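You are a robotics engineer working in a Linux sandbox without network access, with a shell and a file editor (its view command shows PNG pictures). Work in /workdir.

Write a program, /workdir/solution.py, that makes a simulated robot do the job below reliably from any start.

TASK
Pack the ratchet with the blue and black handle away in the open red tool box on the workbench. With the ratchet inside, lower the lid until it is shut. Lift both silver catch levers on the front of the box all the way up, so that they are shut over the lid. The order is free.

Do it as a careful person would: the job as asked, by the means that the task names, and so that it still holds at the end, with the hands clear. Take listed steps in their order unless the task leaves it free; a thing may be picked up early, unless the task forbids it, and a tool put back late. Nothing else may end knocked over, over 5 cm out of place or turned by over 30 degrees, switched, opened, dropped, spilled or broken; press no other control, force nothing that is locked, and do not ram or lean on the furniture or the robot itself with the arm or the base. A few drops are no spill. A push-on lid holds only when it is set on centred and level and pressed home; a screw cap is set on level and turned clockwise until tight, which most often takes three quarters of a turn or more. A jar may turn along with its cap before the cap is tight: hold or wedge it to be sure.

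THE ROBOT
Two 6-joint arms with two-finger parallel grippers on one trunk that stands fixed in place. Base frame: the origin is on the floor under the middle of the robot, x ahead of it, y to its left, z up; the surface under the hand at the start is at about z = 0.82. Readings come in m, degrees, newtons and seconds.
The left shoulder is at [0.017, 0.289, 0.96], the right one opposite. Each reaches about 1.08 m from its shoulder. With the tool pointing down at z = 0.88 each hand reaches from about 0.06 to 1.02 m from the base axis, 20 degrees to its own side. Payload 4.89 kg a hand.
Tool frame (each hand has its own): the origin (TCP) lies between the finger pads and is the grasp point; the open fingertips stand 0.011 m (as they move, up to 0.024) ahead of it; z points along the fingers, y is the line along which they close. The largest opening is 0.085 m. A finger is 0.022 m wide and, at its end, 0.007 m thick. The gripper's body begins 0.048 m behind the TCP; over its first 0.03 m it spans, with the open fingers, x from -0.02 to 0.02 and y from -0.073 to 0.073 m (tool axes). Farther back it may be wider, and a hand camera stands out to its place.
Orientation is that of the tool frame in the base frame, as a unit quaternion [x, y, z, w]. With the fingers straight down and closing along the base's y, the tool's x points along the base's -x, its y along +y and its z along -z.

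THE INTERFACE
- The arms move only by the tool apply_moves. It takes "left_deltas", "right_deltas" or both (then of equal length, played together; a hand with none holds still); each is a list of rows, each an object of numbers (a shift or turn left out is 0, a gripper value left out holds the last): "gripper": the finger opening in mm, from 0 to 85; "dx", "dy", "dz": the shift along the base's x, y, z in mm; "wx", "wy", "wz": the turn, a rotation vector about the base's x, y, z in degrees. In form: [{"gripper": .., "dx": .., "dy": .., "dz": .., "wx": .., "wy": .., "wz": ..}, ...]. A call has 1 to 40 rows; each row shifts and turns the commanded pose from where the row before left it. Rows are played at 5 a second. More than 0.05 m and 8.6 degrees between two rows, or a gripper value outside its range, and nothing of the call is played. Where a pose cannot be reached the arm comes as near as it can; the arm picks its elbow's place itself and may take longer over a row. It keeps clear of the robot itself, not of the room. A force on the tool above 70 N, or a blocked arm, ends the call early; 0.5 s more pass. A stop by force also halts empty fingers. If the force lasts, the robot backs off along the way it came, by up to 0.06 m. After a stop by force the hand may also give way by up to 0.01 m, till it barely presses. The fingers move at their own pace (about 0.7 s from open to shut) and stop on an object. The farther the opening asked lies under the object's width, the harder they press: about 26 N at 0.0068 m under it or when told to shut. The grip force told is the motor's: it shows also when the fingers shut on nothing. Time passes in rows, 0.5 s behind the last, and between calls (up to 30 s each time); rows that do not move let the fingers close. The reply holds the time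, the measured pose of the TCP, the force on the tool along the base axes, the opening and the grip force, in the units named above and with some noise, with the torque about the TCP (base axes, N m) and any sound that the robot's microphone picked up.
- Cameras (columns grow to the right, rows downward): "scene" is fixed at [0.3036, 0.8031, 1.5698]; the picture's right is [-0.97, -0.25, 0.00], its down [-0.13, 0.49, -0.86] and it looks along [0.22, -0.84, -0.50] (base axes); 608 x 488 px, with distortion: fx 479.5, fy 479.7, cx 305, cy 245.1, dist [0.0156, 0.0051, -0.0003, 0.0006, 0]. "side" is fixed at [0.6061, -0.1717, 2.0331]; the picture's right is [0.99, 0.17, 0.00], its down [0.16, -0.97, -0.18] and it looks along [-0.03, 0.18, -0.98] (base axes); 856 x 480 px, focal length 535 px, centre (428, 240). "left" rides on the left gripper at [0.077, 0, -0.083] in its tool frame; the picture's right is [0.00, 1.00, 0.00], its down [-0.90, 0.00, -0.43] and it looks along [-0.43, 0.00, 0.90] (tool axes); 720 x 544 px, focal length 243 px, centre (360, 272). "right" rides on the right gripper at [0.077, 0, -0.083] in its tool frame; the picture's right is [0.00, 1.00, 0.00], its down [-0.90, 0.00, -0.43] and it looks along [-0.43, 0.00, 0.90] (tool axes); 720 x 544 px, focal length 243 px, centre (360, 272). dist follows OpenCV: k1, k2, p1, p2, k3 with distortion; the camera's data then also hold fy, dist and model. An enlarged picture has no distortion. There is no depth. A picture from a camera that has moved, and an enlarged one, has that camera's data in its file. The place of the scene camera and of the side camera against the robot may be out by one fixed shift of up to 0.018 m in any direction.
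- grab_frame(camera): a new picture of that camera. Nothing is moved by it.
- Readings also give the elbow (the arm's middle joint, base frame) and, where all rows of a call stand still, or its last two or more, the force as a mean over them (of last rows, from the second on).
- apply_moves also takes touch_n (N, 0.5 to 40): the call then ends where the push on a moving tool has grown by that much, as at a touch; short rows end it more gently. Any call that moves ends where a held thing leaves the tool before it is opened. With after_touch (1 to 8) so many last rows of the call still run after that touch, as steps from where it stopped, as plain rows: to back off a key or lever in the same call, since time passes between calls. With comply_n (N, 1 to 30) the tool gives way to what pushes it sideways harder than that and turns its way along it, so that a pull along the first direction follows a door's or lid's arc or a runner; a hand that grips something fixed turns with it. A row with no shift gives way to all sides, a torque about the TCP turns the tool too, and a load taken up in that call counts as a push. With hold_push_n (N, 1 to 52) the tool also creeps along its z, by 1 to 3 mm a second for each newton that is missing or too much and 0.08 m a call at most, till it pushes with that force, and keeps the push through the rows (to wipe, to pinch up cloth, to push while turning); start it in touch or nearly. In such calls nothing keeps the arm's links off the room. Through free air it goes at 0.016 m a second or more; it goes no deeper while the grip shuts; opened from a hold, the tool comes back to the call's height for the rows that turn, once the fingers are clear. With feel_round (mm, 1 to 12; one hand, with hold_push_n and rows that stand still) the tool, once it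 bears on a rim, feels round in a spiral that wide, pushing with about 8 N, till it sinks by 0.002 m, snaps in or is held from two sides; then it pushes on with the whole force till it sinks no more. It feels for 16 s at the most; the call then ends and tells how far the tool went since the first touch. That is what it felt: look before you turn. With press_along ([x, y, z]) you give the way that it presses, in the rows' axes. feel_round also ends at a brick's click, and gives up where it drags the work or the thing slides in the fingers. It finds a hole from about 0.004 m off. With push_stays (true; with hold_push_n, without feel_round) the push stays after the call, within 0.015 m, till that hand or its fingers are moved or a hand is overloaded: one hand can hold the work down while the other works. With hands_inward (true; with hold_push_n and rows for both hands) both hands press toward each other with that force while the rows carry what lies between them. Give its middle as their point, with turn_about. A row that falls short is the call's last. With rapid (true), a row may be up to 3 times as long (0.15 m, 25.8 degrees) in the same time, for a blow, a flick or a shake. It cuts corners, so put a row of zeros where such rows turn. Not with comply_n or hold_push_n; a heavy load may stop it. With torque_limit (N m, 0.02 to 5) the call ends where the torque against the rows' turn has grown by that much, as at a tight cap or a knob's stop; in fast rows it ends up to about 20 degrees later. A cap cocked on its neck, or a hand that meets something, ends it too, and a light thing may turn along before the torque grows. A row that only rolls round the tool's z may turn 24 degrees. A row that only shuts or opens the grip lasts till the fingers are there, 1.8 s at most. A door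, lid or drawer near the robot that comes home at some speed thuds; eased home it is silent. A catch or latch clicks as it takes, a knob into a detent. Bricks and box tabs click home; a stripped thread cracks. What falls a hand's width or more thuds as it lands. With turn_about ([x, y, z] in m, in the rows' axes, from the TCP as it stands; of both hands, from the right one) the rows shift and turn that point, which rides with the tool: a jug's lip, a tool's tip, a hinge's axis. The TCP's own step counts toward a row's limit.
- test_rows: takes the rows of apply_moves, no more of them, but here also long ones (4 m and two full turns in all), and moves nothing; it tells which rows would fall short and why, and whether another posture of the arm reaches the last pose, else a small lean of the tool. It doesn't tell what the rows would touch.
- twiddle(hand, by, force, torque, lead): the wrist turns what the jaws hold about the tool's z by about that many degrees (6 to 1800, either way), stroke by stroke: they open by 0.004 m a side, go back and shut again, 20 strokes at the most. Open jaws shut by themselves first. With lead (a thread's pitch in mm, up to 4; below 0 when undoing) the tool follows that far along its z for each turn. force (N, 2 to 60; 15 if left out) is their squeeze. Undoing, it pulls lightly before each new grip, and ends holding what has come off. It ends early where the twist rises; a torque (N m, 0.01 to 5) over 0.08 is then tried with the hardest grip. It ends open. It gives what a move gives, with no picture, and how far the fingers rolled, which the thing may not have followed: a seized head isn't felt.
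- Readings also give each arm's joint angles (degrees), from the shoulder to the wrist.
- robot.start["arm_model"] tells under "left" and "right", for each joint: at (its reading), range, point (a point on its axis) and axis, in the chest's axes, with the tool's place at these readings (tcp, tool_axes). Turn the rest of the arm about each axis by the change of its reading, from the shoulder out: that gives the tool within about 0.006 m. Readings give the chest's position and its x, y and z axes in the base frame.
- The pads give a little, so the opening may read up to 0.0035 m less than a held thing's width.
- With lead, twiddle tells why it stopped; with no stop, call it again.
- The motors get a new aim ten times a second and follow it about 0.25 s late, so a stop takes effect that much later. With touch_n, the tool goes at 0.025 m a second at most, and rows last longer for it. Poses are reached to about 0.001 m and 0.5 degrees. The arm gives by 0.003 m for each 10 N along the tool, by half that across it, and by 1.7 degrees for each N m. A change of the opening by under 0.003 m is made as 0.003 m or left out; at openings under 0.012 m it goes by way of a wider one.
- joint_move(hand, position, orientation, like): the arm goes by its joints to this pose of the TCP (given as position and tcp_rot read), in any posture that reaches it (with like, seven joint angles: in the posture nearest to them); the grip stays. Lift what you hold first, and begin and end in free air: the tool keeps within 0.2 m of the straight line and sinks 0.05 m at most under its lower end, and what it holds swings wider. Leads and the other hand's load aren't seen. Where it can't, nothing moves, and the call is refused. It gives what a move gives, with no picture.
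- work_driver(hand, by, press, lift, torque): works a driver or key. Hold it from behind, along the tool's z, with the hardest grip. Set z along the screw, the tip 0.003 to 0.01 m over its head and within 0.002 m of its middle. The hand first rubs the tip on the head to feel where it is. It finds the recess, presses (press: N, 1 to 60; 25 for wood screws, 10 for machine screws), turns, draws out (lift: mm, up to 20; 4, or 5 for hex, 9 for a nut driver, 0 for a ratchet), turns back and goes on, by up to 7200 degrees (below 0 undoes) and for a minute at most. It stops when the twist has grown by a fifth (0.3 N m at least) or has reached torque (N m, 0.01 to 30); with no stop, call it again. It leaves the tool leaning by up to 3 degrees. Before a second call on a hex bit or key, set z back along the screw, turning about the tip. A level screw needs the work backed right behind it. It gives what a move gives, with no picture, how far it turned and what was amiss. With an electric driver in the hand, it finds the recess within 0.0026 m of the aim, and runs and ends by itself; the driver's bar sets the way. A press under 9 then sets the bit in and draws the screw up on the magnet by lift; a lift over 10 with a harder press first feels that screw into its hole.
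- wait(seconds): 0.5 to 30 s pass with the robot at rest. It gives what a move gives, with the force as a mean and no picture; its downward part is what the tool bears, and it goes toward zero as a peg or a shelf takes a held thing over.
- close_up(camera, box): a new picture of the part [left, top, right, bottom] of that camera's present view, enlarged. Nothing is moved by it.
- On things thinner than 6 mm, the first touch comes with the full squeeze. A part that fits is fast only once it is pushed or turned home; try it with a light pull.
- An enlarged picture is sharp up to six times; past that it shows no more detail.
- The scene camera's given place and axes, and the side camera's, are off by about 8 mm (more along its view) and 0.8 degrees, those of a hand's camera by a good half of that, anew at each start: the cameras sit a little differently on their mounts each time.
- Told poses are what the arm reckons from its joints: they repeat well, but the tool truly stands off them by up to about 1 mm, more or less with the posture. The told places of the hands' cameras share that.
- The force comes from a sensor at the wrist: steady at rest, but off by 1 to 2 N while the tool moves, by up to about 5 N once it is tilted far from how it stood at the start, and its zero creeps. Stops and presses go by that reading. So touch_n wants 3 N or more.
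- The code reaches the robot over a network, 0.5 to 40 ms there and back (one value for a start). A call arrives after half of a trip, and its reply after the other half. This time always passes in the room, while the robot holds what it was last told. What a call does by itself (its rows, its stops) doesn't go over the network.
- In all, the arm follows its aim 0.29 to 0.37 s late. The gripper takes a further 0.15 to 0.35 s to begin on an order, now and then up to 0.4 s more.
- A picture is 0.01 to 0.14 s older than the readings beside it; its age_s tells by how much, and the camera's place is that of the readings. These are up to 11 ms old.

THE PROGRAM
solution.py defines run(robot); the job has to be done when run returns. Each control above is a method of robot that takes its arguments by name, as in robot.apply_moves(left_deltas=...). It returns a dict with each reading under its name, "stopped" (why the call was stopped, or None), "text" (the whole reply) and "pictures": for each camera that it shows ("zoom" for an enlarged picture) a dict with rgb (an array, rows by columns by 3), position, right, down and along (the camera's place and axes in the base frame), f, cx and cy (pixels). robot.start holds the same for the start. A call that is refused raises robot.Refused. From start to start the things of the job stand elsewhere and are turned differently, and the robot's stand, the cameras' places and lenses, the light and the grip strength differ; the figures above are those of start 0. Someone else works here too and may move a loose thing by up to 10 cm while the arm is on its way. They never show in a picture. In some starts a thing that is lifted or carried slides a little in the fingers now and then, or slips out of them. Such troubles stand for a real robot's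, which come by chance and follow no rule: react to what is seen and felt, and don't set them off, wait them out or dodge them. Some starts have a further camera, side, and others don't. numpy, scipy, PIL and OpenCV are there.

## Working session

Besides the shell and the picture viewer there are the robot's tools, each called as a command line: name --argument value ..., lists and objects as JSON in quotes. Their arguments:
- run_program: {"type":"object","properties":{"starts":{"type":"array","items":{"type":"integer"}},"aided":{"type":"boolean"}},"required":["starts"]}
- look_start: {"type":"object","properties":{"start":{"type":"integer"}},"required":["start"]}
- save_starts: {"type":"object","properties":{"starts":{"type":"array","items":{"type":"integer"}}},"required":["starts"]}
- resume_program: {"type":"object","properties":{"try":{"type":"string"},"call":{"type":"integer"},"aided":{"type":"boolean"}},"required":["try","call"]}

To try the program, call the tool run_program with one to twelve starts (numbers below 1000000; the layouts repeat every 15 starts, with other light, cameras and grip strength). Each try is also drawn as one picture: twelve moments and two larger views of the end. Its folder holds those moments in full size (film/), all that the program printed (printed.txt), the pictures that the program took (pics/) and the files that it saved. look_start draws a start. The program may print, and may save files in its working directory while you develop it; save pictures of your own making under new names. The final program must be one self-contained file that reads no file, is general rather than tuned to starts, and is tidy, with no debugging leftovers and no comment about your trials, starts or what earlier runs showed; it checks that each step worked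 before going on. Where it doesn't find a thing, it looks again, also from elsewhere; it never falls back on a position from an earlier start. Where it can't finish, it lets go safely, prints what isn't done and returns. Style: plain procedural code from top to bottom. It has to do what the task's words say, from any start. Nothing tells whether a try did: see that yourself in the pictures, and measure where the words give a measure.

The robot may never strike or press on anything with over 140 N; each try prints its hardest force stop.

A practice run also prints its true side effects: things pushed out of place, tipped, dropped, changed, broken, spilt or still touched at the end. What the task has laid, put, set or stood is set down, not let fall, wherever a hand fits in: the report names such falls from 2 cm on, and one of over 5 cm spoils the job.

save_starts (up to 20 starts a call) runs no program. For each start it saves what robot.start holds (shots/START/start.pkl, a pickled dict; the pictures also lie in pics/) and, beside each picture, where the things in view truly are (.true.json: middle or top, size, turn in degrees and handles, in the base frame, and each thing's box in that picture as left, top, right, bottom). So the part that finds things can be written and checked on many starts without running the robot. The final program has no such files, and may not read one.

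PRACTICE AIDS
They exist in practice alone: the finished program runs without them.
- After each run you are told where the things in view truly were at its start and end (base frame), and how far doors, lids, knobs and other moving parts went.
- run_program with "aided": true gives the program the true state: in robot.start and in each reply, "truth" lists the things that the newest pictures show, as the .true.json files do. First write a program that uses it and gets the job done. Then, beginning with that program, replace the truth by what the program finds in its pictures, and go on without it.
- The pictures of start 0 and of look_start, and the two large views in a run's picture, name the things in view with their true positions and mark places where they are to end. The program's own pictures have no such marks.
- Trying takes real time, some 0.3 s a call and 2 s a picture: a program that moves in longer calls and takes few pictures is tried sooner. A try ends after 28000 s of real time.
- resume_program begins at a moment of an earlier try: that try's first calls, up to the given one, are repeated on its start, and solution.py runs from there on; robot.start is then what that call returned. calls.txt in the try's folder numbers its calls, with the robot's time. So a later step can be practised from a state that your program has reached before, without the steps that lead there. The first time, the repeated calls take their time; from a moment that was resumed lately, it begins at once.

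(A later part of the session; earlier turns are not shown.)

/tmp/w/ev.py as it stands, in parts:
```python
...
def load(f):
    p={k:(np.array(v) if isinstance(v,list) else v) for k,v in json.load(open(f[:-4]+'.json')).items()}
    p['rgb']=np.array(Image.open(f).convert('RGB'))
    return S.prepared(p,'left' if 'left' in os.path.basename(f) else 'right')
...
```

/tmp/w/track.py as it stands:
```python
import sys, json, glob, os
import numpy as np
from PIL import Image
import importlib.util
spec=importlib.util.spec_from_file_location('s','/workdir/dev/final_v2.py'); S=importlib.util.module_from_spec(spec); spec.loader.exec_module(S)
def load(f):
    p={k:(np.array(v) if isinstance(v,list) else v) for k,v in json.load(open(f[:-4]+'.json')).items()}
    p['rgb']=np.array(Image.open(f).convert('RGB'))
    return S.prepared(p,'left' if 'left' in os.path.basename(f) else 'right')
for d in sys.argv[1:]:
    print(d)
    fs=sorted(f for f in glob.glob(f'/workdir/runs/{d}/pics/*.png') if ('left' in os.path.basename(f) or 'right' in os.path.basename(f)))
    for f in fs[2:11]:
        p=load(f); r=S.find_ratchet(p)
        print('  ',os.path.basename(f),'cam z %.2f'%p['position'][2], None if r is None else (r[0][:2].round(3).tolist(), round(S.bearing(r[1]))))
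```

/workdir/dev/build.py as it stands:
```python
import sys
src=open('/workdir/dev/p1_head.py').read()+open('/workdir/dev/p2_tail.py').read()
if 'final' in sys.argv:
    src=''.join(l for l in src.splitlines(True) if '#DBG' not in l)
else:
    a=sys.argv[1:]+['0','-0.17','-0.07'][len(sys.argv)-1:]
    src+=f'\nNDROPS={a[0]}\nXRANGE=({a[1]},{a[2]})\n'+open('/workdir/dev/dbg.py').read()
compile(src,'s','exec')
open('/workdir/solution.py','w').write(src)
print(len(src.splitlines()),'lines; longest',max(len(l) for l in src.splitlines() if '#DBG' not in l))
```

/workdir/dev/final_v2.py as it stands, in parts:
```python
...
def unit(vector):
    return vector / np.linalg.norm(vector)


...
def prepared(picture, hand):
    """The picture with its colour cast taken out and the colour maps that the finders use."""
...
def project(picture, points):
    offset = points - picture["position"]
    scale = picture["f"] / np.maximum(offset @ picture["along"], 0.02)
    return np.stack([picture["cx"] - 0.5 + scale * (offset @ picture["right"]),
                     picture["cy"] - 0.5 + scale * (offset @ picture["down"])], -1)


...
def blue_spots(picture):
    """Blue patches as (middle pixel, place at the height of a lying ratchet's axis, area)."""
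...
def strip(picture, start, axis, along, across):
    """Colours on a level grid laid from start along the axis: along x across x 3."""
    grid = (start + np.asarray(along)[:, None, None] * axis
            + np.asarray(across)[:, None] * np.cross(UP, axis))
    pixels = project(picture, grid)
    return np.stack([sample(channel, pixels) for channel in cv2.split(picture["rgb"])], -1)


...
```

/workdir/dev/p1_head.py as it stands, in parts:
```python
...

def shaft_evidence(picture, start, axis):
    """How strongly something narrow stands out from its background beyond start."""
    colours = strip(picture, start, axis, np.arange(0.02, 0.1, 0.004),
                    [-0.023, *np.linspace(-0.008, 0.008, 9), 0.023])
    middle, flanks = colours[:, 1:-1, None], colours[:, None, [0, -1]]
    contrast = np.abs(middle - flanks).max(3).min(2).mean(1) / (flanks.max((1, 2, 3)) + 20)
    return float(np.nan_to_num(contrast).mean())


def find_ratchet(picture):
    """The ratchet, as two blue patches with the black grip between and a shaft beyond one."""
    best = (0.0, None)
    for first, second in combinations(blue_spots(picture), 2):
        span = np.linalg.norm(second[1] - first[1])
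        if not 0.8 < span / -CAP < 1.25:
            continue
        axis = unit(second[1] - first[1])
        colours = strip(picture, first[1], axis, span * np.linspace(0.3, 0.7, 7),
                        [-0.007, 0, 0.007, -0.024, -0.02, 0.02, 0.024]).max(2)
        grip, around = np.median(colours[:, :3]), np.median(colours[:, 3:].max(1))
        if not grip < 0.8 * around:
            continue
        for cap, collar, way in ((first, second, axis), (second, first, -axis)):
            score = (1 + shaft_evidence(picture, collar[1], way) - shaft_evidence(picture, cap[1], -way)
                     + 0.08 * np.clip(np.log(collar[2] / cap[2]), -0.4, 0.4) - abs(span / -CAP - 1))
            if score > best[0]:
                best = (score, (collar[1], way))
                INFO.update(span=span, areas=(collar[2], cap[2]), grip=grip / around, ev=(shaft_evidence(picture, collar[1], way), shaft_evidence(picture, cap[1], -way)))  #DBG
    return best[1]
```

View /tmp/m1.png

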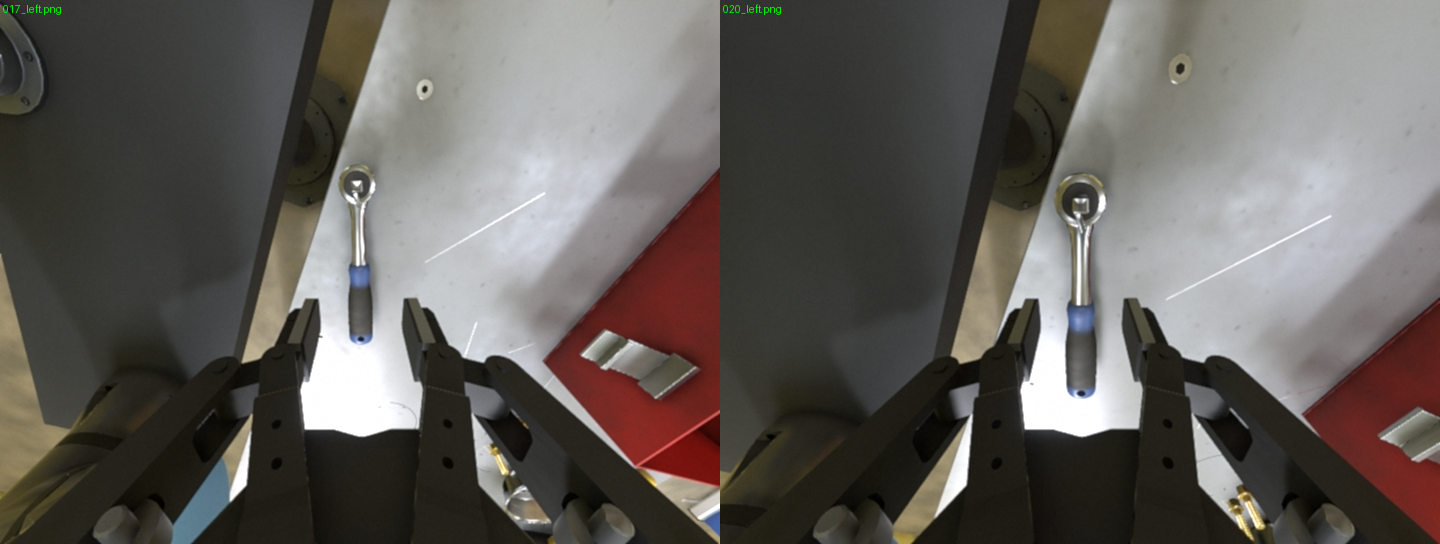

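```bash
cd /workdir && ls shots | tr '\n' ' '; echo; ls shots/0/pics; python3 - <<'EOF'
import json,glob
print(json.load(open(glob.glob('/workdir/shots/0/pics/*side.true.json')[0])) if glob.glob('/workdir/shots/0/pics/*side.true.json') else glob.glob('/workdir/shots/0/pics/*'))
print(len(glob.glob('/workdir/runs/*/pics/*left.png'))+len(glob.glob('/workdir/runs/*/pics/*right.png')), len(glob.glob('/workdir/runs/*/pics/*.true.json')))
EOF
nproc
```

```text
0 1 10 1035 1036 1037 1038 1039 1040 1041 1042 1043 1044 1045 1046 1047 1048 1049 1050 1051 1052 1053 1054 11 12 13 14 15 16 17 18 19 2 20 21 22 23 24 25 26 27 28 29 3 30 31 32 33 34 4 5 6 7 8 9 
000_left.json
000_left.png
000_left.true.json
000_right.json
000_right.png
000_right.true.json
000_scene.json
000_scene.png
000_scene.true.json
000_side.json
000_side.png
000_side.true.json
{'time_s': 0.0, 'things': [{'name': 'ratchet', 'centre': [0.35, -0.161, 0.836], 'size': [0.199, 0.034, 0.032], 'yaw': 106.0, 'tilt': 0, 'foot_top_z': [0.82, 0.852], 'handles': [[0.365, -0.212, 0.832]], 'box': [308, 277, 328, 367]}, {'name': 'tool box', 'top': [0.68, 0.08, 0.822], 'size': [0.388, 0.188], 'yaw': 90.0}, {'name': 'tool box lid', 'centre': [0.851, 0.08, 1.037], 'handles': [[0.86, 0.08, 1.145]], 'moves': 'turns', 'axis': [0.0, 1.0, 0.0], 'pivot': [0.783, 0.08, 0.945], 'now': 105.0, 'shut_open': [0.0, 105.0], 'box': [521, 117, 620, 343]}, {'name': 'left tool box catch', 'centre': [0.553, 0.2, 0.902], 'handles': [[0.521, 0.2, 0.894]], 'moves': 'turns', 'axis': [0.0, -1.0, 0.0], 'pivot': [0.577, 0.2, 0.912], 'now': 100.0, 'shut_open': [0.0, 100.0], 'box': [417, 165, 444, 182]}, {'name': 'right tool box catch', 'centre': [0.553, -0.04, 0.902], 'handles': [[0.521, -0.04, 0.894]], 'moves': 'turns', 'axis': [0.0, -1.0, 0.0], 'pivot': [0.576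, -0.04, 0.912], 'now': 100.0, 'shut_open': [0.0, 100.0], 'box': [398, 270, 426, 289]}]}
2972 0
2
```

```bash
cd /tmp/w && cat > data.py <<'EOF'
import os; os.environ['OMP_NUM_THREADS']='1'
import sys, json, glob, pickle
import numpy as np, cv2
from PIL import Image
from itertools import combinations
from multiprocessing import Pool
import importlib.util
cv2.setNumThreads(1)
spec=importlib.util.spec_from_file_location('s','/workdir/dev/final_v2.py'); S=importlib.util.module_from_spec(spec); spec.loader.exec_module(S)
def load(f):
    p={k:(np.array(v) if isinstance(v,list) else v) for k,v in json.load(open(f[:-4]+'.json')).items()}
    p['rgb']=np.array(Image.open(f).convert('RGB'))
    return S.prepared(p,'left' if 'left' in os.path.basename(f) else 'right')
ACR=np.arange(-0.03,0.0301,0.001); AL=np.arange(0.016,0.125,0.004)
def one(f):
    try: p=load(f)
    except Exception: return []
    if p['rgb'].shape[:2]!=(544,720): return []
    out=[]
    for a,b in combinations(S.blue_spots(p),2):
        span=np.linalg.norm(b[1]-a[1])
        if not 0.8<span/0.082<1.25: continue
        ax=S.unit(b[1]-a[1])
        c=S.strip(p,a[1],ax,span*np.linspace(.3,.7,7),[-0.007,0,0.007,-0.024,-0.02,0.02,0.024]).max(2)
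        if not np.median(c[:,:3])<0.8*np.median(c[:,3:].max(1)): continue
        out.append(dict(f=f,a=a,b=b,span=span,z=p['position'][2],sa=S.strip(p,a[1],-ax,AL,ACR).astype(np.float32),sb=S.strip(p,b[1],ax,AL,ACR).astype(np.float32),
            ra=S.project(p,a[1]-AL[:,None]*ax)[:,1]/544,rb=S.project(p,b[1]+AL[:,None]*ax)[:,1]/544))
    return out
if __name__=='__main__':
    fs=sorted(glob.glob('/workdir/runs/*/pics/*left.png')+glob.glob('/workdir/runs/*/pics/*right.png')+glob.glob('/workdir/shots/*/pics/*left.png')+glob.glob('/workdir/shots/*/pics/*right.png'))
    fs=[f for f in fs if not('024_start4014' in f and int(os.path.basename(f).split('_')[0])>100)]
    with Pool(2) as P: R=sum(P.map(one,fs,chunksize=20),[])
    pickle.dump(R,open('pairs.pkl','wb')); print(len(fs),len(R))
EOF
time python3 data.py
```

```text
2707 1783
real	2m34.203s
user	4m21.470s
sys	0m35.184s
```

```bash
cd /tmp/w && cat > ev2.py <<'EOF'
import pickle, json, re, numpy as np, collections, warnings
warnings.simplefilter('ignore')
R=pickle.load(open('pairs.pkl','rb'))
ACR=np.arange(-0.03,0.0301,0.001); AL=np.arange(0.016,0.125,0.004)
T={}
for k in range(15):
    for cam in ('side','scene','left','right'):
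        try: t=[x for x in json.load(open(f'/workdir/shots/{k}/pics/000_{cam}.true.json'))['things'] if x['name']=='ratchet']
        except Exception: continue
        if t: T[k]=t[0]; break
ix=lambda v:[int(round((x+0.03)/0.001)) for x in v]
MID=ix(np.linspace(-0.008,0.008,9)); FL=ix([-0.023,0.023]); ROWS=slice(1,21)
def rows(s,r,off=20):
    s=s[ROWS]; m,f=s[:,MID,None],s[:,None,FL]
    return np.abs(m-f).max(3).min(2).mean(1),f,m,r[ROWS]
def old(s,r):
    c,f,m,_=rows(s,r); return np.nan_to_num(c/(f.max((1,2,3))+20)).mean()
def clip(k):
    def g(s,r):
        c,f,m,_=rows(s,r); return np.minimum(np.nan_to_num(c/(f.max((1,2,3))+20)),k).mean()
    return g
def nohand(k):
    def g(s,r):
        c,f,m,r=rows(s,r); v=np.minimum(np.nan_to_num(c/(f.max((1,2,3))+20)),k)
        red=(f[...,0]-f[...,1]-np.abs(f[...,1]-f[...,2]))/(f[...,0]+20)
        hid=((f.max(3)<90)&(red<0.25)).all((1,2))&(r>0.53)
        return np.where(hid,0,v).mean()
    return g
def med(s,r):
    c,f,m,_=rows(s,r); return np.median(np.nan_to_num(c/(f.max((1,2,3))+20)))
def texture(k):
    def g(s,r):
        c,f,m,_=rows(s,r); top=s[ROWS][:,MID+FL].max((1,2))+20
        spread=m[:,:,0].std(1).max(1)
        return np.nan_to_num(np.minimum(np.minimum(c,k*spread)/top,0.2)).mean()
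    return g
def margin(p,ev,w=0.08):
    return 2*(ev(p['sb'],p['rb'])-ev(p['sa'],p['ra']))+2*w*np.clip(np.log(p['b'][2]/p['a'][2]),-.4,.4)
runs=collections.defaultdict(list)
for p in R: runs[p['f'].split('/pics')[0]].append(p)
L=[]
for d,ps in runs.items():
    k=int(re.search(r'(\d+)$',d)[1])%15; t=T[k]; ax=np.array([np.cos(np.radians(t['yaw'])),np.sin(np.radians(t['yaw']))])
    for p in ps:
        mid=(p['a'][1]+p['b'][1])[:2]/2; way=(p['b'][1]-p['a'][1])[:2]/p['span']
        if np.linalg.norm(mid-(np.array(t['centre'][:2])-0.05*ax))<0.02 and abs(way@ax)>0.97: p['sign']=np.sign(way@ax); p['kind']='truth'
        else:
            near=[q for q in ps if np.linalg.norm((q['a'][1]+q['b'][1])[:2]/2-mid)<0.015 and abs((q['b'][1]-q['a'][1])[:2]@way/q['span'])>0.97]
            if len(near)<2: continue
            p['sign']=np.sign(sum(np.sign((q['b'][1]-q['a'][1])[:2]@way)*margin(q,nohand(.25)) for q in near)); p['kind']='vote'
        L.append(p)
if __name__=='__main__':
    print(len(L),collections.Counter(p['kind'] for p in L))
    for name,ev,w in [('old',old,.08),('clip.3',clip(.3),.08),('clip.2',clip(.2),.08),('clip.15',clip(.15),.08),('clip.15w.04',clip(.15),.04),('nohand.3',nohand(.3),.08),('nohand.2',nohand(.2),.08),('nohand.2w.04',nohand(.2),.04),('median',med,.08),('tex2',texture(2),.08),('tex2w.04',texture(2),.04),('tex2w.02',texture(2),.02),('tex1w.02',texture(1),.02)]:
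        m=np.array([p['sign']*margin(p,ev,w) for p in L]); z=np.array([p['z'] for p in L]); md=np.median(m)
        print('%-13s'%name,'median %.2f'%md,*['| %s wrong %d thin %d of %d min %.2f'%(n,(m[s]<0).sum(),(m[s]<0.2*md).sum(),s.sum(),m[s].min()/md) for n,s in (('far',z>1.15),('mid',(z<=1.15)&(z>1.02)),('near',(z<=1.02)&(z>0.96)))])
EOF
python3 ev2.py
```

```text
1663 Counter({'truth': 992, 'vote': 671})
old           median 0.41 | far wrong 11 thin 13 of 816 min -0.38 | mid wrong 4 thin 10 of 492 min -1.38 | near wrong 4 thin 10 of 287 min -1.14
clip.3        median 0.39 | far wrong 10 thin 12 of 816 min -0.40 | mid wrong 3 thin 7 of 492 min -0.33 | near wrong 0 thin 4 of 287 min 0.12
clip.2        median 0.34 | far wrong 11 thin 13 of 816 min -0.46 | mid wrong 2 thin 6 of 492 min -0.24 | near wrong 0 thin 5 of 287 min 0.11
clip.15       median 0.28 | far wrong 11 thin 13 of 816 min -0.56 | mid wrong 2 thin 5 of 492 min -0.28 | near wrong 0 thin 5 of 287 min 0.14
clip.15w.04   median 0.25 | far wrong 11 thin 12 of 816 min -0.49 | mid wrong 2 thin 6 of 492 min -0.18 | near wrong 0 thin 1 of 287 min 0.13
nohand.3      median 0.38 | far wrong 12 thin 12 of 816 min -0.43 | mid wrong 3 thin 7 of 492 min -0.22 | near wrong 0 thin 4 of 287 min 0.13
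nohand.2      median 0.33 | far wrong 12 thin 13 of 816 min -0.49 | mid wrong 2 thin 6 of 492 min -0.25 | near wrong 0 thin 4 of 287 min 0.11
nohand.2w.04  median 0.31 | far wrong 11 thin 12 of 816 min -0.42 | mid wrong 2 thin 5 of 492 min -0.16 | near wrong 0 thin 0 of 287 min 0.23
median        median 0.40 | far wrong 11 thin 29 of 816 min -0.37 | mid wrong 4 thin 6 of 492 min -1.54 | near wrong 0 thin 2 of 287 min 0.18
tex2          median 0.32 | far wrong 9 thin 10 of 816 min -0.35 | mid wrong 2 thin 5 of 492 min -0.34 | near wrong 0 thin 1 of 287 min 0.20
tex2w.04      median 0.30 | far wrong 6 thin 10 of 816 min -0.27 | mid wrong 3 thin 5 of 492 min -0.26 | near wrong 0 thin 1 of 287 min 0.10
tex2w.02      median 0.29 | far wrong 5 thin 10 of 816 min -0.22 | mid wrong 3 thin 4 of 492 min -0.21 | near wrong 0 thin 2 of 287 min 0.05
tex1w.02      median 0.26 | far wrong 5 thin 7 of 816 min -0.17 | mid wrong 2 thin 3 of 492 min -0.20 | near wrong 0 thin 0 of 287 min 0.21
```

```bash
cd /tmp/w && cat > ev3.py <<'EOF'
from ev2 import *
from PIL import Image, ImageDraw
ev=texture(1)
m=np.array([p['sign']*margin(p,ev,.02) for p in L])
o=np.argsort(m)[:12]
M=Image.new('RGB',(6*300,2*300))
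for k,i in enumerate(o):
    p=L[i]; im=Image.open(p['f']).convert('RGB'); c=(p['a'][0]+p['b'][0])/2; r=max(40,2*np.linalg.norm(p['a'][0]-p['b'][0]))
    im=im.crop((int(c[0]-r),int(c[1]-r),int(c[0]+r),int(c[1]+r))).resize((300,300),Image.LANCZOS)
    ImageDraw.Draw(im).text((2,2),'%s\nm %.2f z %.2f %s'%(p['f'][14:].replace('/pics',''),m[i],p['z'],p['kind']),fill=(0,255,0))
    M.paste(im,(k%6*300,k//6*300))
M.save('/tmp/w/bad.png')
EOF
python3 ev3.py
```

```text
(no output)
```

View /tmp/w/bad.png

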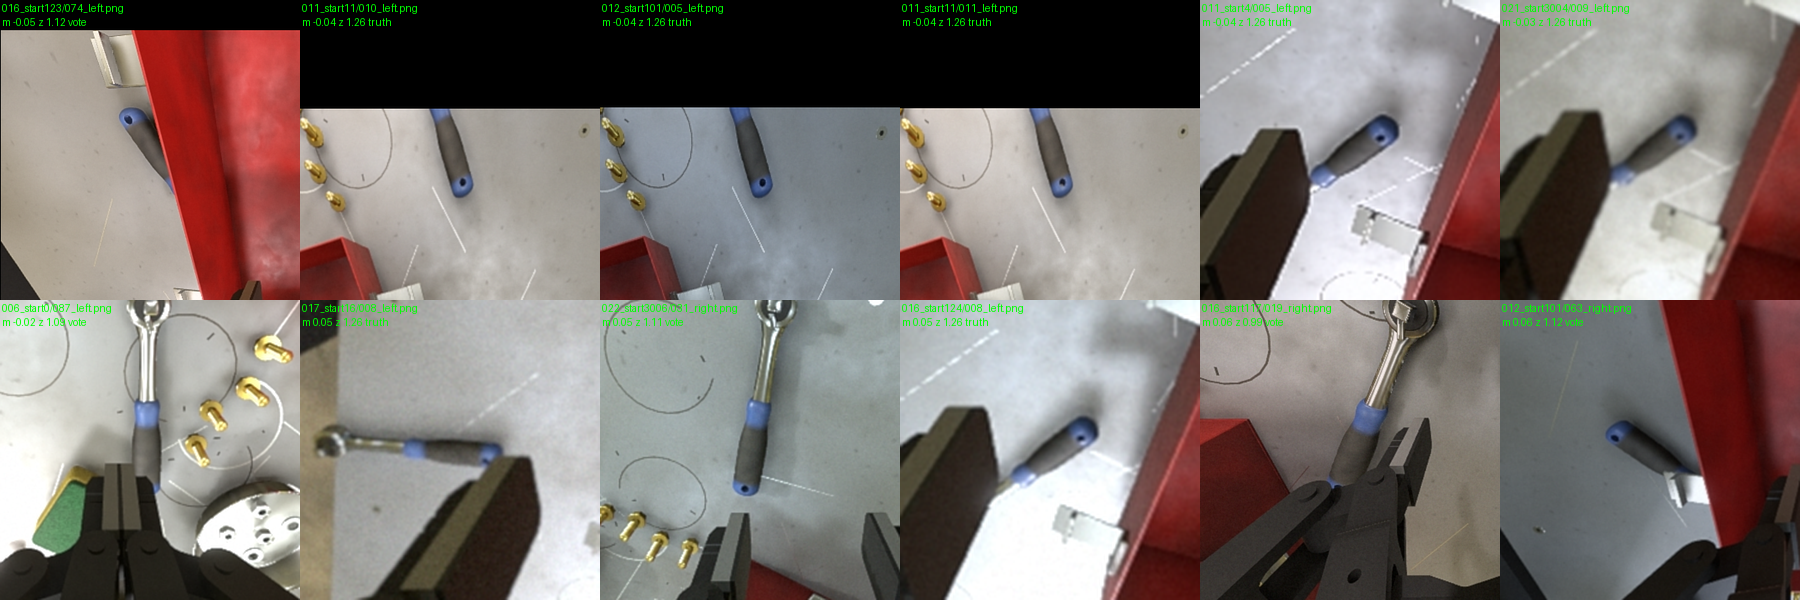

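```bash
cd /workdir && python3 - <<'EOF'
f='dev/p1_head.py'; s=open(f).read()
old=s[s.index('def shaft_evidence'):s.index('def find_ratchet')]
new='''def shaft_evidence(picture, start, axis):
    """How strongly something narrow and shiny stands out from its background beyond start."""
    colours = strip(picture, start, axis, np.arange(0.02, 0.1, 0.004),
                    [-0.023, *np.linspace(-0.008, 0.008, 9), 0.023])
    middle, flanks = colours[:, 1:-1], colours[:, [0, -1]]
    contrast = np.abs(middle[:, :, None] - flanks[:, None]).max(3).min(2).mean(1)
    shine = middle.std(1).max(1)
    evidence = np.minimum(contrast, shine) / (colours.max((1, 2)) + 20)
    return float(np.minimum(np.nan_to_num(evidence), 0.2).mean())


'''
s=s.replace(old,new)
assert s.count('+ 0.08 * np.clip(np.log')==1
s=s.replace('+ 0.08 * np.clip(np.log','+ 0.02 * np.clip(np.log')
open(f,'w').write(s)
EOF
python3 dev/build.py final && cp solution.py dev/final_v3.py && diff dev/final_v2.py solution.py; cd /tmp/w && sed -i 's/final_v2/final_v3/' track.py && python3 track.py 026_start5015 && cat > ev4.py <<'EOF'
import os; os.environ['OMP_NUM_THREADS']='1'
from ev2 import L, np
import data, importlib.util
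from multiprocessing import Pool
spec=importlib.util.spec_from_file_location('s3','/workdir/dev/final_v3.py'); S=importlib.util.module_from_spec(spec); spec.loader.exec_module(S)
def one(i):
    p=L[i]; r=S.find_ratchet(data.load(p['f'])); col=p['b'] if p['sign']>0 else p['a']
    return 'none' if r is None else 'ok' if np.linalg.norm(r[0]-col[1])<0.002 else 'wrong z%.2f'%p['z']
if __name__=='__main__':
    import collections
    with Pool(2) as P: print(collections.Counter(P.map(one,range(len(L)),chunksize=20)))
EOF
python3 ev4.py
```

```text
896 lines; longest 108
293c293
<     """How strongly something narrow stands out from its background beyond start."""
---
>     """How strongly something narrow and shiny stands out from its background beyond start."""
296,298c296,300
<     middle, flanks = colours[:, 1:-1, None], colours[:, None, [0, -1]]
<     contrast = np.abs(middle - flanks).max(3).min(2).mean(1) / (flanks.max((1, 2, 3)) + 20)
<     return float(np.nan_to_num(contrast).mean())
---
>     middle, flanks = colours[:, 1:-1], colours[:, [0, -1]]
>     contrast = np.abs(middle[:, :, None] - flanks[:, None]).max(3).min(2).mean(1)
>     shine = middle.std(1).max(1)
>     evidence = np.minimum(contrast, shine) / (colours.max((1, 2)) + 20)
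>     return float(np.minimum(np.nan_to_num(evidence), 0.2).mean())
316c318
<                      + 0.08 * np.clip(np.log(collar[2] / cap[2]), -0.4, 0.4) - abs(span / -CAP - 1))
---
>                      + 0.02 * np.clip(np.log(collar[2] / cap[2]), -0.4, 0.4) - abs(span / -CAP - 1))
026_start5015
   005_left.png cam z 1.26 ([0.287, -0.062], 112)
   009_left.png cam z 1.26 ([0.292, -0.055], 112)
   012_left.png cam z 1.26 ([0.286, -0.059], 112)
   013_left.png cam z 1.26 ([0.286, -0.059], 113)
   017_left.png cam z 1.06 ([0.281, -0.06], 113)
   020_left.png cam z 0.99 ([0.28, -0.057], 114)
   023_left.png cam z 1.12 ([0.281, -0.061], 113)
   026_left.png cam z 1.06 ([0.281, -0.06], 113)
   029_left.png cam z 0.99 ([0.28, -0.057], 113)
Counter({'ok': 1656, 'wrong z1.26': 5, 'wrong z1.09': 1, 'wrong z1.12': 1})
```

run_program --starts '[6010,6011,6012,6013,6014,6015,6016,6017,6018,6019]' --aided false

```text
start 6010: the program ran to its end; ended at 148 s after 84 calls; force stops 0; side effects: none; picture: runs/027_start6010/film.png
truly, at the start (base frame, m): ratchet middle [0.295, -0.075, 0.836], turned 132.0 degrees; tool box top [0.68, 0.08, 0.822], turned 90.0 degrees; tool box lid middle [0.851, 0.08, 1.037], turned to 105.0 degrees (shut 0.0, open 105.0); left tool box catch middle [0.553, 0.2, 0.902], turned to 100.0 degrees (shut 0.0, open 100.0); right tool box catch middle [0.553, -0.04, 0.902], turned to 100.0 degrees (shut 0.0, open 100.0)
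truly, at the end (base frame, m): ratchet middle [0.679, 0.079, 0.839], turned 90.0 degrees; tool box top [0.678, 0.08, 0.822], turned 90.0 degrees; tool box lid middle [0.676, 0.08, 0.987], turned to -0.0 degrees (shut 0.0, open 105.0); left tool box catch middle [0.569, 0.2, 0.938], turned to 0.0 degrees (shut 0.0, open 100.0); right tool box catch middle [0.568, -0.04, 0.938], turned to 0.2 degrees (shut 0.0, open 100.0); 13 mm spanner middle [0.37, -0.5, 0.824], turned 0.0 degrees
truly, parts that move: tool box lid turns from 0 (shut) to 105 (open) degrees: 105 at the start, -0 to 105 on the way, -0 at the end; left tool box catch turns from 0 (shut) to 100 (open) degrees: 100 at the start, 0 to 100 on the way, 0 at the end; right tool box catch turns from 0 (shut) to 100 (open) degrees: 100 at the start, 0.2 to 100 on the way, 0.2 at the end
The ratchet slipped out of the fingers; looking for it again.
The ratchet slipped out of the fingers; looking for it again.
The ratchet is packed, the lid is down and both catches are shut.

start 6011: the program ran to its end; ended at 215 s after 114 calls; force stops 0; side effects: none; picture: runs/027_start6011/film.png
truly, at the start (base frame, m): ratchet middle [0.444, -0.241, 0.836], turned -83.0 degrees; tool box top [0.68, 0.08, 0.822], turned 90.0 degrees; tool box lid middle [0.851, 0.08, 1.037], turned to 105.0 degrees (shut 0.0, open 105.0); left tool box catch middle [0.553, 0.2, 0.902], turned to 100.0 degrees (shut 0.0, open 100.0); right tool box catch middle [0.553, -0.04, 0.902], turned to 100.0 degrees (shut 0.0, open 100.0)
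truly, at the end (base frame, m): ratchet middle [0.699, 0.079, 0.839], turned -89.0 degrees; tool box top [0.697, 0.08, 0.822], turned 90.0 degrees; tool box lid middle [0.695, 0.08, 0.987], turned to -0.0 degrees (shut 0.0, open 105.0); left tool box catch middle [0.588, 0.2, 0.938], turned to 0.0 degrees (shut 0.0, open 100.0); right tool box catch middle [0.587, -0.04, 0.938], turned to 0.2 degrees (shut 0.0, open 100.0); 13 mm spanner middle [0.37, -0.5, 0.824], turned 0.0 degrees
truly, parts that move: tool box lid turns from 0 (shut) to 105 (open) degrees: 105 at the start, -0 to 105 on the way, -0 at the end; left tool box catch turns from 0 (shut) to 100 (open) degrees: 100 at the start, 0 to 100 on the way, 0 at the end; right tool box catch turns from 0 (shut) to 100 (open) degrees: 100 at the start, 0.2 to 100 on the way, 0.2 at the end
The ratchet slipped out of the fingers; looking for it again.
The ratchet slipped out of the fingers; looking for it again.
The ratchet is out of sight or reach; clearing the front of the box.
The ratchet slipped out of the fingers; looking for it again.
The ratchet is packed, the lid is down and both catches are shut.

start 6012: the program ran to its end; ended at 169 s after 89 calls; force stops 0; side effects: none; picture: runs/027_start6012/film.png
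truly, at the start (base frame, m): ratchet middle [0.35, -0.123, 0.836], turned -85.0 degrees; tool box top [0.629, 0.102, 0.822], turned 95.0 degrees; tool box lid middle [0.799, 0.118, 1.037], turned to 105.0 degrees (shut 0.0, open 105.0); left tool box catch middle [0.491, 0.209, 0.902], turned to 100.0 degrees (shut 0.0, open 100.0); right tool box catch middle [0.513, -0.03, 0.902], turned to 100.0 degrees (shut 0.0, open 100.0)
truly, at the end (base frame, m): ratchet middle [0.628, 0.1, 0.839], turned -85.0 degrees; tool box top [0.628, 0.102, 0.822], turned 95.0 degrees; tool box lid middle [0.625, 0.101, 0.987], turned to -0.0 degrees (shut 0.0, open 105.0); left tool box catch middle [0.507, 0.211, 0.938], turned to 0.0 degrees (shut 0.0, open 100.0); right tool box catch middle [0.53, -0.028, 0.938], turned to 0.2 degrees (shut 0.0, open 100.0); 13 mm spanner middle [0.37, -0.45, 0.824], turned 0.0 degrees
truly, parts that move: tool box lid turns from 0 (shut) to 105 (open) degrees: 105 at the start, -0 to 105 on the way, -0 at the end; left tool box catch turns from 0 (shut) to 100 (open) degrees: 100 at the start, 0 to 100 on the way, 0 at the end; right tool box catch turns from 0 (shut) to 100 (open) degrees: 100 at the start, 0.2 to 100 on the way, 0.2 at the end
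The ratchet slipped out of the fingers; looking for it again.
The ratchet slipped out of the fingers; looking for it again.
The ratchet is packed, the lid is down and both catches are shut.

start 6013: the program ran to its end; ended at 139 s after 64 calls; force stops 0; side effects: none; picture: runs/027_start6013/film.png
truly, at the start (base frame, m): ratchet middle [0.405, -0.201, 0.836], turned -45.0 degrees; tool box top [0.73, 0.18, 0.822], turned 90.0 degrees; tool box lid middle [0.901, 0.18, 1.037], turned to 105.0 degrees (shut 0.0, open 105.0); left tool box catch middle [0.603, 0.3, 0.902], turned to 100.0 degrees (shut 0.0, open 100.0); right tool box catch middle [0.603, 0.06, 0.902], turned to 100.0 degrees (shut 0.0, open 100.0)
truly, at the end (base frame, m): ratchet middle [0.733, 0.183, 0.839], turned -90.0 degrees; tool box top [0.73, 0.18, 0.822], turned 90.0 degrees; tool box lid middle [0.727, 0.18, 0.987], turned to -0.0 degrees (shut 0.0, open 105.0); left tool box catch middle [0.62, 0.3, 0.938], turned to 0.0 degrees (shut 0.0, open 100.0); right tool box catch middle [0.62, 0.06, 0.938], turned to 0.2 degrees (shut 0.0, open 100.0)
truly, parts that move: tool box lid turns from 0 (shut) to 105 (open) degrees: 105 at the start, -0 to 105 on the way, -0 at the end; left tool box catch turns from 0 (shut) to 100 (open) degrees: 100 at the start, 0 to 100 on the way, 0 at the end; right tool box catch turns from 0 (shut) to 100 (open) degrees: 100 at the start, 0.2 to 100 on the way, 0.2 at the end
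The ratchet is packed, the lid is down and both catches are shut.

start 6014: the program ran to its end; ended at 178 s after 99 calls; force stops 0; side effects: ratchet was let fall 5 cm into its place; picture: runs/027_start6014/film.png
truly, at the start (base frame, m): ratchet middle [0.456, 0.007, 0.836], turned -65.0 degrees; tool box top [0.68, 0.13, 0.822], turned 90.0 degrees; tool box lid middle [0.851, 0.13, 1.037], turned to 105.0 degrees (shut 0.0, open 105.0); left tool box catch middle [0.553, 0.25, 0.902], turned to 100.0 degrees (shut 0.0, open 100.0); right tool box catch middle [0.553, 0.01, 0.902], turned to 100.0 degrees (shut 0.0, open 100.0)
truly, at the end (base frame, m): ratchet middle [0.678, 0.133, 0.839], turned -95.0 degrees; tool box top [0.678, 0.13, 0.822], turned 90.0 degrees; tool box lid middle [0.675, 0.13, 0.987], turned to -0.0 degrees (shut 0.0, open 105.0); left tool box catch middle [0.569, 0.25, 0.938], turned to 0.0 degrees (shut 0.0, open 100.0); right tool box catch middle [0.568, 0.01, 0.938], turned to 0.2 degrees (shut 0.0, open 100.0); 13 mm spanner middle [0.37, -0.45, 0.824], turned 0.0 degrees
truly, parts that move: tool box lid turns from 0 (shut) to 105 (open) degrees: 105 at the start, -0 to 105 on the way, -0 at the end; left tool box catch turns from 0 (shut) to 100 (open) degrees: 100 at the start, 0 to 100 on the way, 0 at the end; right tool box catch turns from 0 (shut) to 100 (open) degrees: 100 at the start, 0.2 to 100 on the way, 0.2 at the end
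The ratchet slipped out of the fingers; looking for it again.
The ratchet slipped out of the fingers; looking for it again.
The ratchet is packed, the lid is down and both catches are shut.

start 6015: the program ran to its end; ended at 177 s after 91 calls; force stops 0; side effects: none; picture: runs/027_start6015/film.png
truly, at the start (base frame, m): ratchet middle [0.35, -0.161, 0.836], turned 106.0 degrees; tool box top [0.68, 0.08, 0.822], turned 90.0 degrees; tool box lid middle [0.851, 0.08, 1.037], turned to 105.0 degrees (shut 0.0, open 105.0); left tool box catch middle [0.553, 0.2, 0.902], turned to 100.0 degrees (shut 0.0, open 100.0); right tool box catch middle [0.553, -0.04, 0.902], turned to 100.0 degrees (shut 0.0, open 100.0)
truly, at the end (base frame, m): ratchet middle [0.682, 0.082, 0.839], turned 89.0 degrees; tool box top [0.681, 0.08, 0.822], turned 90.0 degrees; tool box lid middle [0.678, 0.08, 0.987], turned to -0.0 degrees (shut 0.0, open 105.0); left tool box catch middle [0.571, 0.2, 0.938], turned to 0.0 degrees (shut 0.0, open 100.0); right tool box catch middle [0.57, -0.04, 0.938], turned to 0.2 degrees (shut 0.0, open 100.0); 13 mm spanner middle [0.37, -0.5, 0.824], turned 0.0 degrees
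truly, parts that move: tool box lid turns from 0 (shut) to 105 (open) degrees: 105 at the start, -0 to 105 on the way, -0 at the end; left tool box catch turns from 0 (shut) to 100 (open) degrees: 100 at the start, 0 to 100 on the way, 0 at the end; right tool box catch turns from 0 (shut) to 100 (open) degrees: 100 at the start, 0.2 to 100 on the way, 0.2 at the end
The ratchet slipped out of the fingers; looking for it again.
The ratchet slipped out of the fingers; looking for it again.
The ratchet is packed, the lid is down and both catches are shut.

start 6016: the program ran to its end; ended at 130 s after 62 calls; force stops 0; side effects: none; picture: runs/027_start6016/film.png
truly, at the start (base frame, m): ratchet middle [0.355, 0.046, 0.836], turned -165.0 degrees; tool box top [0.73, 0.18, 0.822], turned 90.0 degrees; tool box lid middle [0.901, 0.18, 1.037], turned to 105.0 degrees (shut 0.0, open 105.0); left tool box catch middle [0.603, 0.3, 0.902], turned to 100.0 degrees (shut 0.0, open 100.0); right tool box catch middle [0.603, 0.06, 0.902], turned to 100.0 degrees (shut 0.0, open 100.0)
truly, at the end (base frame, m): ratchet middle [0.73, 0.181, 0.839], turned -89.0 degrees; tool box top [0.729, 0.18, 0.822], turned 90.0 degrees; tool box lid middle [0.727, 0.18, 0.987], turned to -0.0 degrees (shut 0.0, open 105.0); left tool box catch middle [0.619, 0.3, 0.938], turned to 0.0 degrees (shut 0.0, open 100.0); right tool box catch middle [0.62, 0.06, 0.938], turned to 0.2 degrees (shut 0.0, open 100.0)
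truly, parts that move: tool box lid turns from 0 (shut) to 105 (open) degrees: 105 at the start, -0 to 105 on the way, -0 at the end; left tool box catch turns from 0 (shut) to 100 (open) degrees: 100 at the start, 0 to 100 on the way, 0 at the end; right tool box catch turns from 0 (shut) to 100 (open) degrees: 100 at the start, 0.2 to 100 on the way, 0.2 at the end
The ratchet is packed, the lid is down and both catches are shut.

start 6017: the program ran to its end; ended at 145 s after 75 calls; force stops 0; side effects: none; picture: runs/027_start6017/film.png
truly, at the start (base frame, m): ratchet middle [0.334, -0.082, 0.836], turned 39.0 degrees; tool box top [0.73, 0.13, 0.822], turned 90.0 degrees; tool box lid middle [0.901, 0.13, 1.037], turned to 105.0 degrees (shut 0.0, open 105.0); left tool box catch middle [0.603, 0.25, 0.902], turned to 100.0 degrees (shut 0.0, open 100.0); right tool box catch middle [0.603, 0.01, 0.902], turned to 100.0 degrees (shut 0.0, open 100.0)
truly, at the end (base frame, m): ratchet middle [0.727, 0.13, 0.839], turned 89.0 degrees; tool box top [0.727, 0.13, 0.822], turned 90.0 degrees; tool box lid middle [0.725, 0.13, 0.987], turned to -0.0 degrees (shut 0.0, open 105.0); left tool box catch middle [0.618, 0.251, 0.938], turned to 0.0 degrees (shut 0.0, open 100.0); right tool box catch middle [0.617, 0.011, 0.938], turned to 0.2 degrees (shut 0.0, open 100.0); 13 mm spanner middle [0.42, -0.45, 0.824], turned 0.0 degrees
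truly, parts that move: tool box lid turns from 0 (shut) to 105 (open) degrees: 105 at the start, -0 to 105 on the way, -0 at the end; left tool box catch turns from 0 (shut) to 100 (open) degrees: 100 at the start, 0 to 100 on the way, 0 at the end; right tool box catch turns from 0 (shut) to 100 (open) degrees: 100 at the start, 0.2 to 100 on the way, 0.2 at the end
The ratchet slipped out of the fingers; looking for it again.
The ratchet is packed, the lid is down and both catches are shut.

start 6018: the program ran to its end; ended at 166 s after 88 calls; force stops 0; side effects: none; picture: runs/027_start6018/film.png
truly, at the start (base frame, m): ratchet middle [0.473, -0.105, 0.836], turned -128.0 degrees; tool box top [0.73, 0.08, 0.822], turned 90.0 degrees; tool box lid middle [0.901, 0.08, 1.037], turned to 105.0 degrees (shut 0.0, open 105.0); left tool box catch middle [0.603, 0.2, 0.902], turned to 100.0 degrees (shut 0.0, open 100.0); right tool box catch middle [0.603, -0.04, 0.902], turned to 100.0 degrees (shut 0.0, open 100.0)
truly, at the end (base frame, m): ratchet middle [0.731, 0.081, 0.839], turned -90.0 degrees; tool box top [0.73, 0.08, 0.822], turned 90.0 degrees; tool box lid middle [0.727, 0.08, 0.987], turned to -0.0 degrees (shut 0.0, open 105.0); left tool box catch middle [0.62, 0.2, 0.938], turned to 0.0 degrees (shut 0.0, open 100.0); right tool box catch middle [0.62, -0.04, 0.938], turned to 0.2 degrees (shut 0.0, open 100.0); 13 mm spanner middle [0.42, -0.5, 0.824], turned 0.0 degrees
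truly, parts that move: tool box lid turns from 0 (shut) to 105 (open) degrees: 105 at the start, -0 to 105 on the way, -0 at the end; left tool box catch turns from 0 (shut) to 100 (open) degrees: 100 at the start, 0 to 100 on the way, 0 at the end; right tool box catch turns from 0 (shut) to 100 (open) degrees: 100 at the start, 0.2 to 100 on the way, 0.2 at the end
The ratchet slipped out of the fingers; looking for it again.
The ratchet slipped out of the fingers; looking for it again.
The ratchet is packed, the lid is down and both catches are shut.

start 6019: the program ran to its end; ended at 124 s after 62 calls; force stops 0; side effects: none; picture: runs/027_start6019/film.png
truly, at the start (base frame, m): ratchet middle [0.473, 0.033, 0.836], turned -119.0 degrees; tool box top [0.68, 0.18, 0.822], turned 90.0 degrees; tool box lid middle [0.851, 0.18, 1.037], turned to 105.0 degrees (shut 0.0, open 105.0); left tool box catch middle [0.553, 0.3, 0.902], turned to 100.0 degrees (shut 0.0, open 100.0); right tool box catch middle [0.553, 0.06, 0.902], turned to 100.0 degrees (shut 0.0, open 100.0)
truly, at the end (base frame, m): ratchet middle [0.677, 0.184, 0.839], turned -90.0 degrees; tool box top [0.679, 0.18, 0.822], turned 90.0 degrees; tool box lid middle [0.676, 0.18, 0.987], turned to -0.0 degrees (shut 0.0, open 105.0); left tool box catch middle [0.569, 0.3, 0.938], turned to 0.0 degrees (shut 0.0, open 100.0); right tool box catch middle [0.568, 0.06, 0.938], turned to 0.2 degrees (shut 0.0, open 100.0); 13 mm spanner middle [0.37, -0.4, 0.824], turned 0.0 degrees
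truly, parts that move: tool box lid turns from 0 (shut) to 105 (open) degrees: 105 at the start, -0 to 105 on the way, -0 at the end; left tool box catch turns from 0 (shut) to 100 (open) degrees: 100 at the start, 0 to 100 on the way, 0 at the end; right tool box catch turns from 0 (shut) to 100 (open) degrees: 100 at the start, 0.2 to 100 on the way, 0.2 at the end
The ratchet is packed, the lid is down and both catches are shut.
```

```bash
cd /workdir/runs/027_start6014 && sed -n 10,62p calls.txt | awk '{printf "%s %ss %s; ",$1,$2,substr($4,1,5)}'; echo; ls film; cd /tmp/w && sed -i 's/fs\[2:11\]/fs[2:22]/' track.py && python3 track.py 027_start6014
```

```text
10 16.3s grab_; 11 18.0s grab_; 12 20.1s test_; 13 23.6s apply; 14 23.6s grab_; 15 27.1s apply; 16 27.2s grab_; 17 30.6s apply; 18 32.8s apply; 19 35.7s apply; 20 36.5s apply; 21 38.4s apply; 22 40.6s apply; 23 40.6s grab_; 24 41.0s test_; 25 42.8s apply; 26 42.9s grab_; 27 46.4s apply; 28 46.4s grab_; 29 49.8s apply; 30 51.7s apply; 31 51.7s grab_; 32 54.2s apply; 33 57.3s apply; 34 57.4s grab_; 35 62.1s apply; 36 63.9s apply; 37 65.8s apply; 38 66.6s apply; 39 66.7s grab_; 40 66.9s test_; 41 68.0s apply; 42 68.0s grab_; 43 71.6s apply; 44 71.6s grab_; 45 75.0s apply; 46 77.0s apply; 47 77.0s grab_; 48 79.2s apply; 49 81.0s apply; 50 82.9s apply; 51 82.9s grab_; 52 83.2s test_; 53 84.2s apply; 54 84.3s grab_; 55 87.8s apply; 56 87.8s grab_; 57 91.2s apply; 58 93.0s apply; 59 93.0s grab_; 60 95.4s apply; 61 98.5s apply; 62 100.3s apply; 
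00_0s.png
01_13s.png
02_27s.png
03_46s.png
04_57s.png
05_72s.png
06_83s.png
07_99s.png
08_115s.png
09_141s.png
10_158s.png
11_178s.png
027_start6014
   005_left.png cam z 1.26 ([0.456, 0.015], -65)
   009_left.png cam z 1.26 ([0.455, 0.027], -62)
   012_left.png cam z 1.26 ([0.449, 0.015], -66)
   013_left.png cam z 1.26 ([0.449, 0.015], -65)
   017_left.png cam z 1.06 ([0.448, 0.018], -65)
   020_left.png cam z 0.99 ([0.447, 0.019], -65)
   029_left.png cam z 1.12 ([0.369, 0.078], -65)
   032_left.png cam z 1.06 ([0.371, 0.075], -65)
   035_left.png cam z 0.99 ([0.37, 0.075], -65)
   039_left.png cam z 0.93 ([0.37, 0.076], -65)
   043_left.png cam z 1.12 None
   049_left.png cam z 1.12 ([0.678, 0.141], -90)
   052_left.png cam z 1.06 ([0.678, 0.141], -90)
   055_left.png cam z 0.99 ([0.678, 0.14], -90)
   059_left.png cam z 0.93 None
   064_left.png cam z 1.12 ([0.68, 0.152], -95)
   067_left.png cam z 1.06 ([0.68, 0.152], -95)
   069_left.png cam z 0.99 ([0.679, 0.151], -90)
   073_left.png cam z 0.93 None
   079_left.png cam z 1.12 ([0.678, 0.143], -95)
```

View /workdir/runs/027_start6014/film.png

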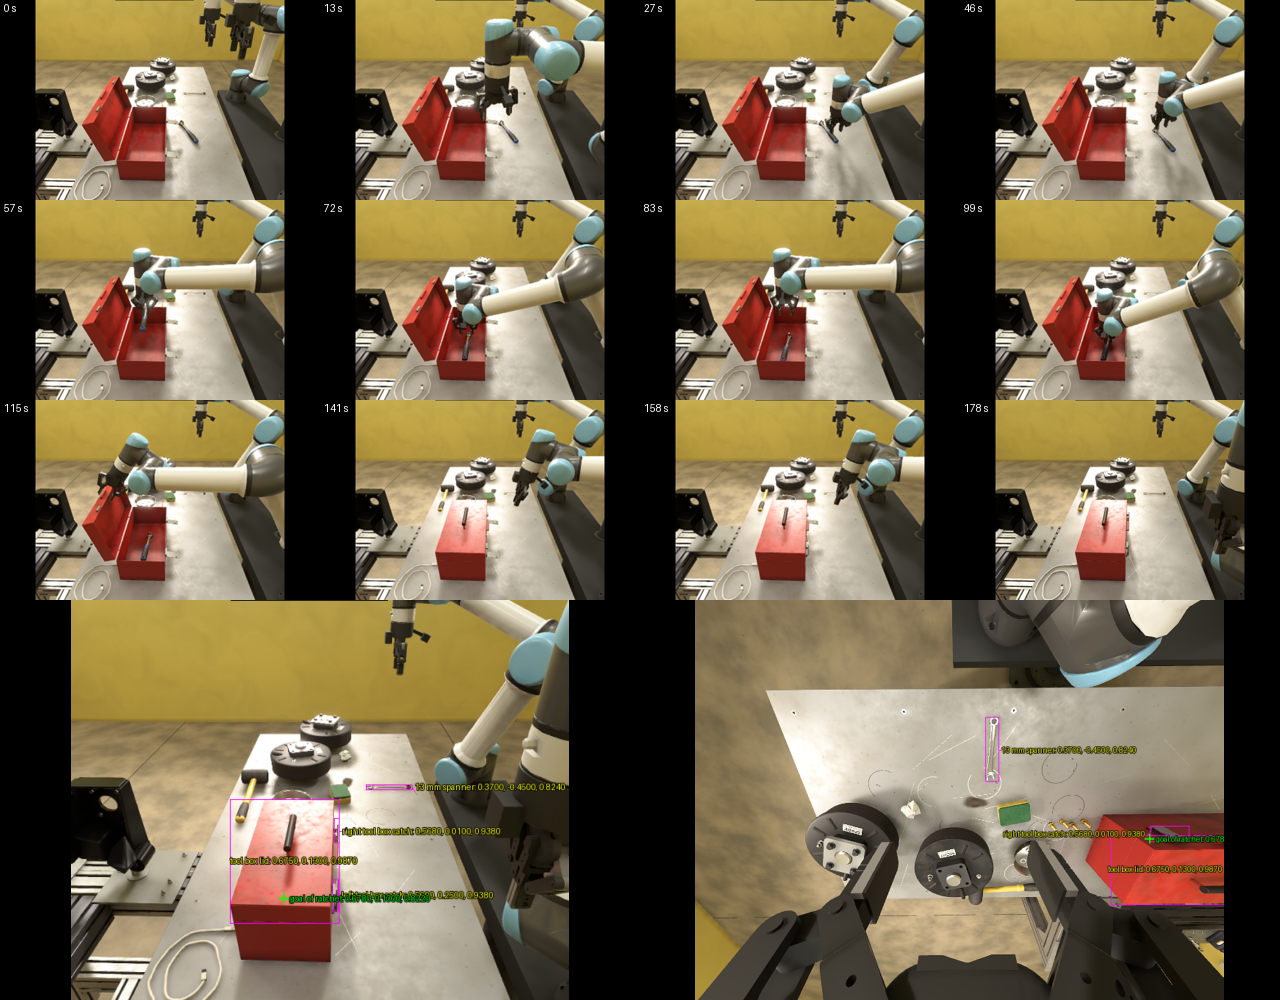

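```bash
cd /workdir && cat > solution.py <<'EOF'
def run(robot):
    s = robot.start
    print([l for l in s["text"].split("\n") if l.startswith(("t:", "stopped", "heard", "left_position", "left_opening", "left_force", "left_gripper"))])
    print(s["stopped"])
    r = robot.wait(seconds=2)
EOF
```

```text
(no output)
```

resume_program --try "027_start6014" --call 35 --aided true

```text
start 6014: the program ran to its end; ended at 65 s after 1 calls; force stops 0; side effects: none; picture: runs/028_start6014/film.png
truly, at the start (base frame, m): ratchet middle [0.456, 0.007, 0.836], turned -65.0 degrees; tool box top [0.68, 0.13, 0.822], turned 90.0 degrees; tool box lid middle [0.851, 0.13, 1.037], turned to 105.0 degrees (shut 0.0, open 105.0); left tool box catch middle [0.553, 0.25, 0.902], turned to 100.0 degrees (shut 0.0, open 100.0); right tool box catch middle [0.553, 0.01, 0.902], turned to 100.0 degrees (shut 0.0, open 100.0)
truly, at the end (base frame, m): ratchet middle [0.681, 0.131, 0.839], turned -90.0 degrees; tool box top [0.68, 0.13, 0.822], turned 90.0 degrees; tool box lid middle [0.851, 0.13, 1.037], turned to 105.0 degrees (shut 0.0, open 105.0); left tool box catch middle [0.553, 0.25, 0.902], turned to 100.0 degrees (shut 0.0, open 100.0); right tool box catch middle [0.553, 0.01, 0.902], turned to 100.0 degrees (shut 0.0, open 100.0); red tool box middle [0.68, 0.13, 0.885], turned 90.0 degrees; white cable's plug middle [0.822, 0.252, 0.824], turned -175.0 degrees; yellow flange bolt middle [0.6, -0.13, 0.84], turned -90.0 degrees; yellow flange bolt middle [0.612, -0.165, 0.84], turned -53.0 degrees; yellow flange bolt middle [0.6, -0.2, 0.84], turned -16.0 degrees; white cable's coupler middle [0.847, 0.372, 0.824], turned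 -74.0 degrees; white cable middle [0.89, 0.36, 0.823]; yellow flange bolt middle [0.612, -0.235, 0.84], turned 21.0 degrees; nut middle [0.715, -0.255, 0.838], turned -80.0 degrees; washer middle [0.763, -0.252, 0.835], turned -90.0 degrees; steel parts dish middle [0.735, -0.28, 0.841], turned -85.0 degrees
truly, parts that move: tool box lid turns from 0 (shut) to 105 (open) degrees: 105 at the start, 105 to 105 on the way, 105 at the end; left tool box catch turns from 0 (shut) to 100 (open) degrees: 100 at the start, 100 to 100 on the way, 100 at the end; right tool box catch turns from 0 (shut) to 100 (open) degrees: 100 at the start, 100 to 100 on the way, 100 at the end
['t: 62.1', 'left_position: [0.6806, 0.1033, 0.9325]', 'left_force: [-0.1, 0.3, -0.1]', 'left_opening: 0.0', 'left_gripper_force: 34.3', 'heard: thud', 'stopped in row 4 (left hand): the held thing left the tool; the commanded pose is now the measured one']
stopped in row 4 (left hand): the held thing left the tool; the commanded pose is now the measured one
```

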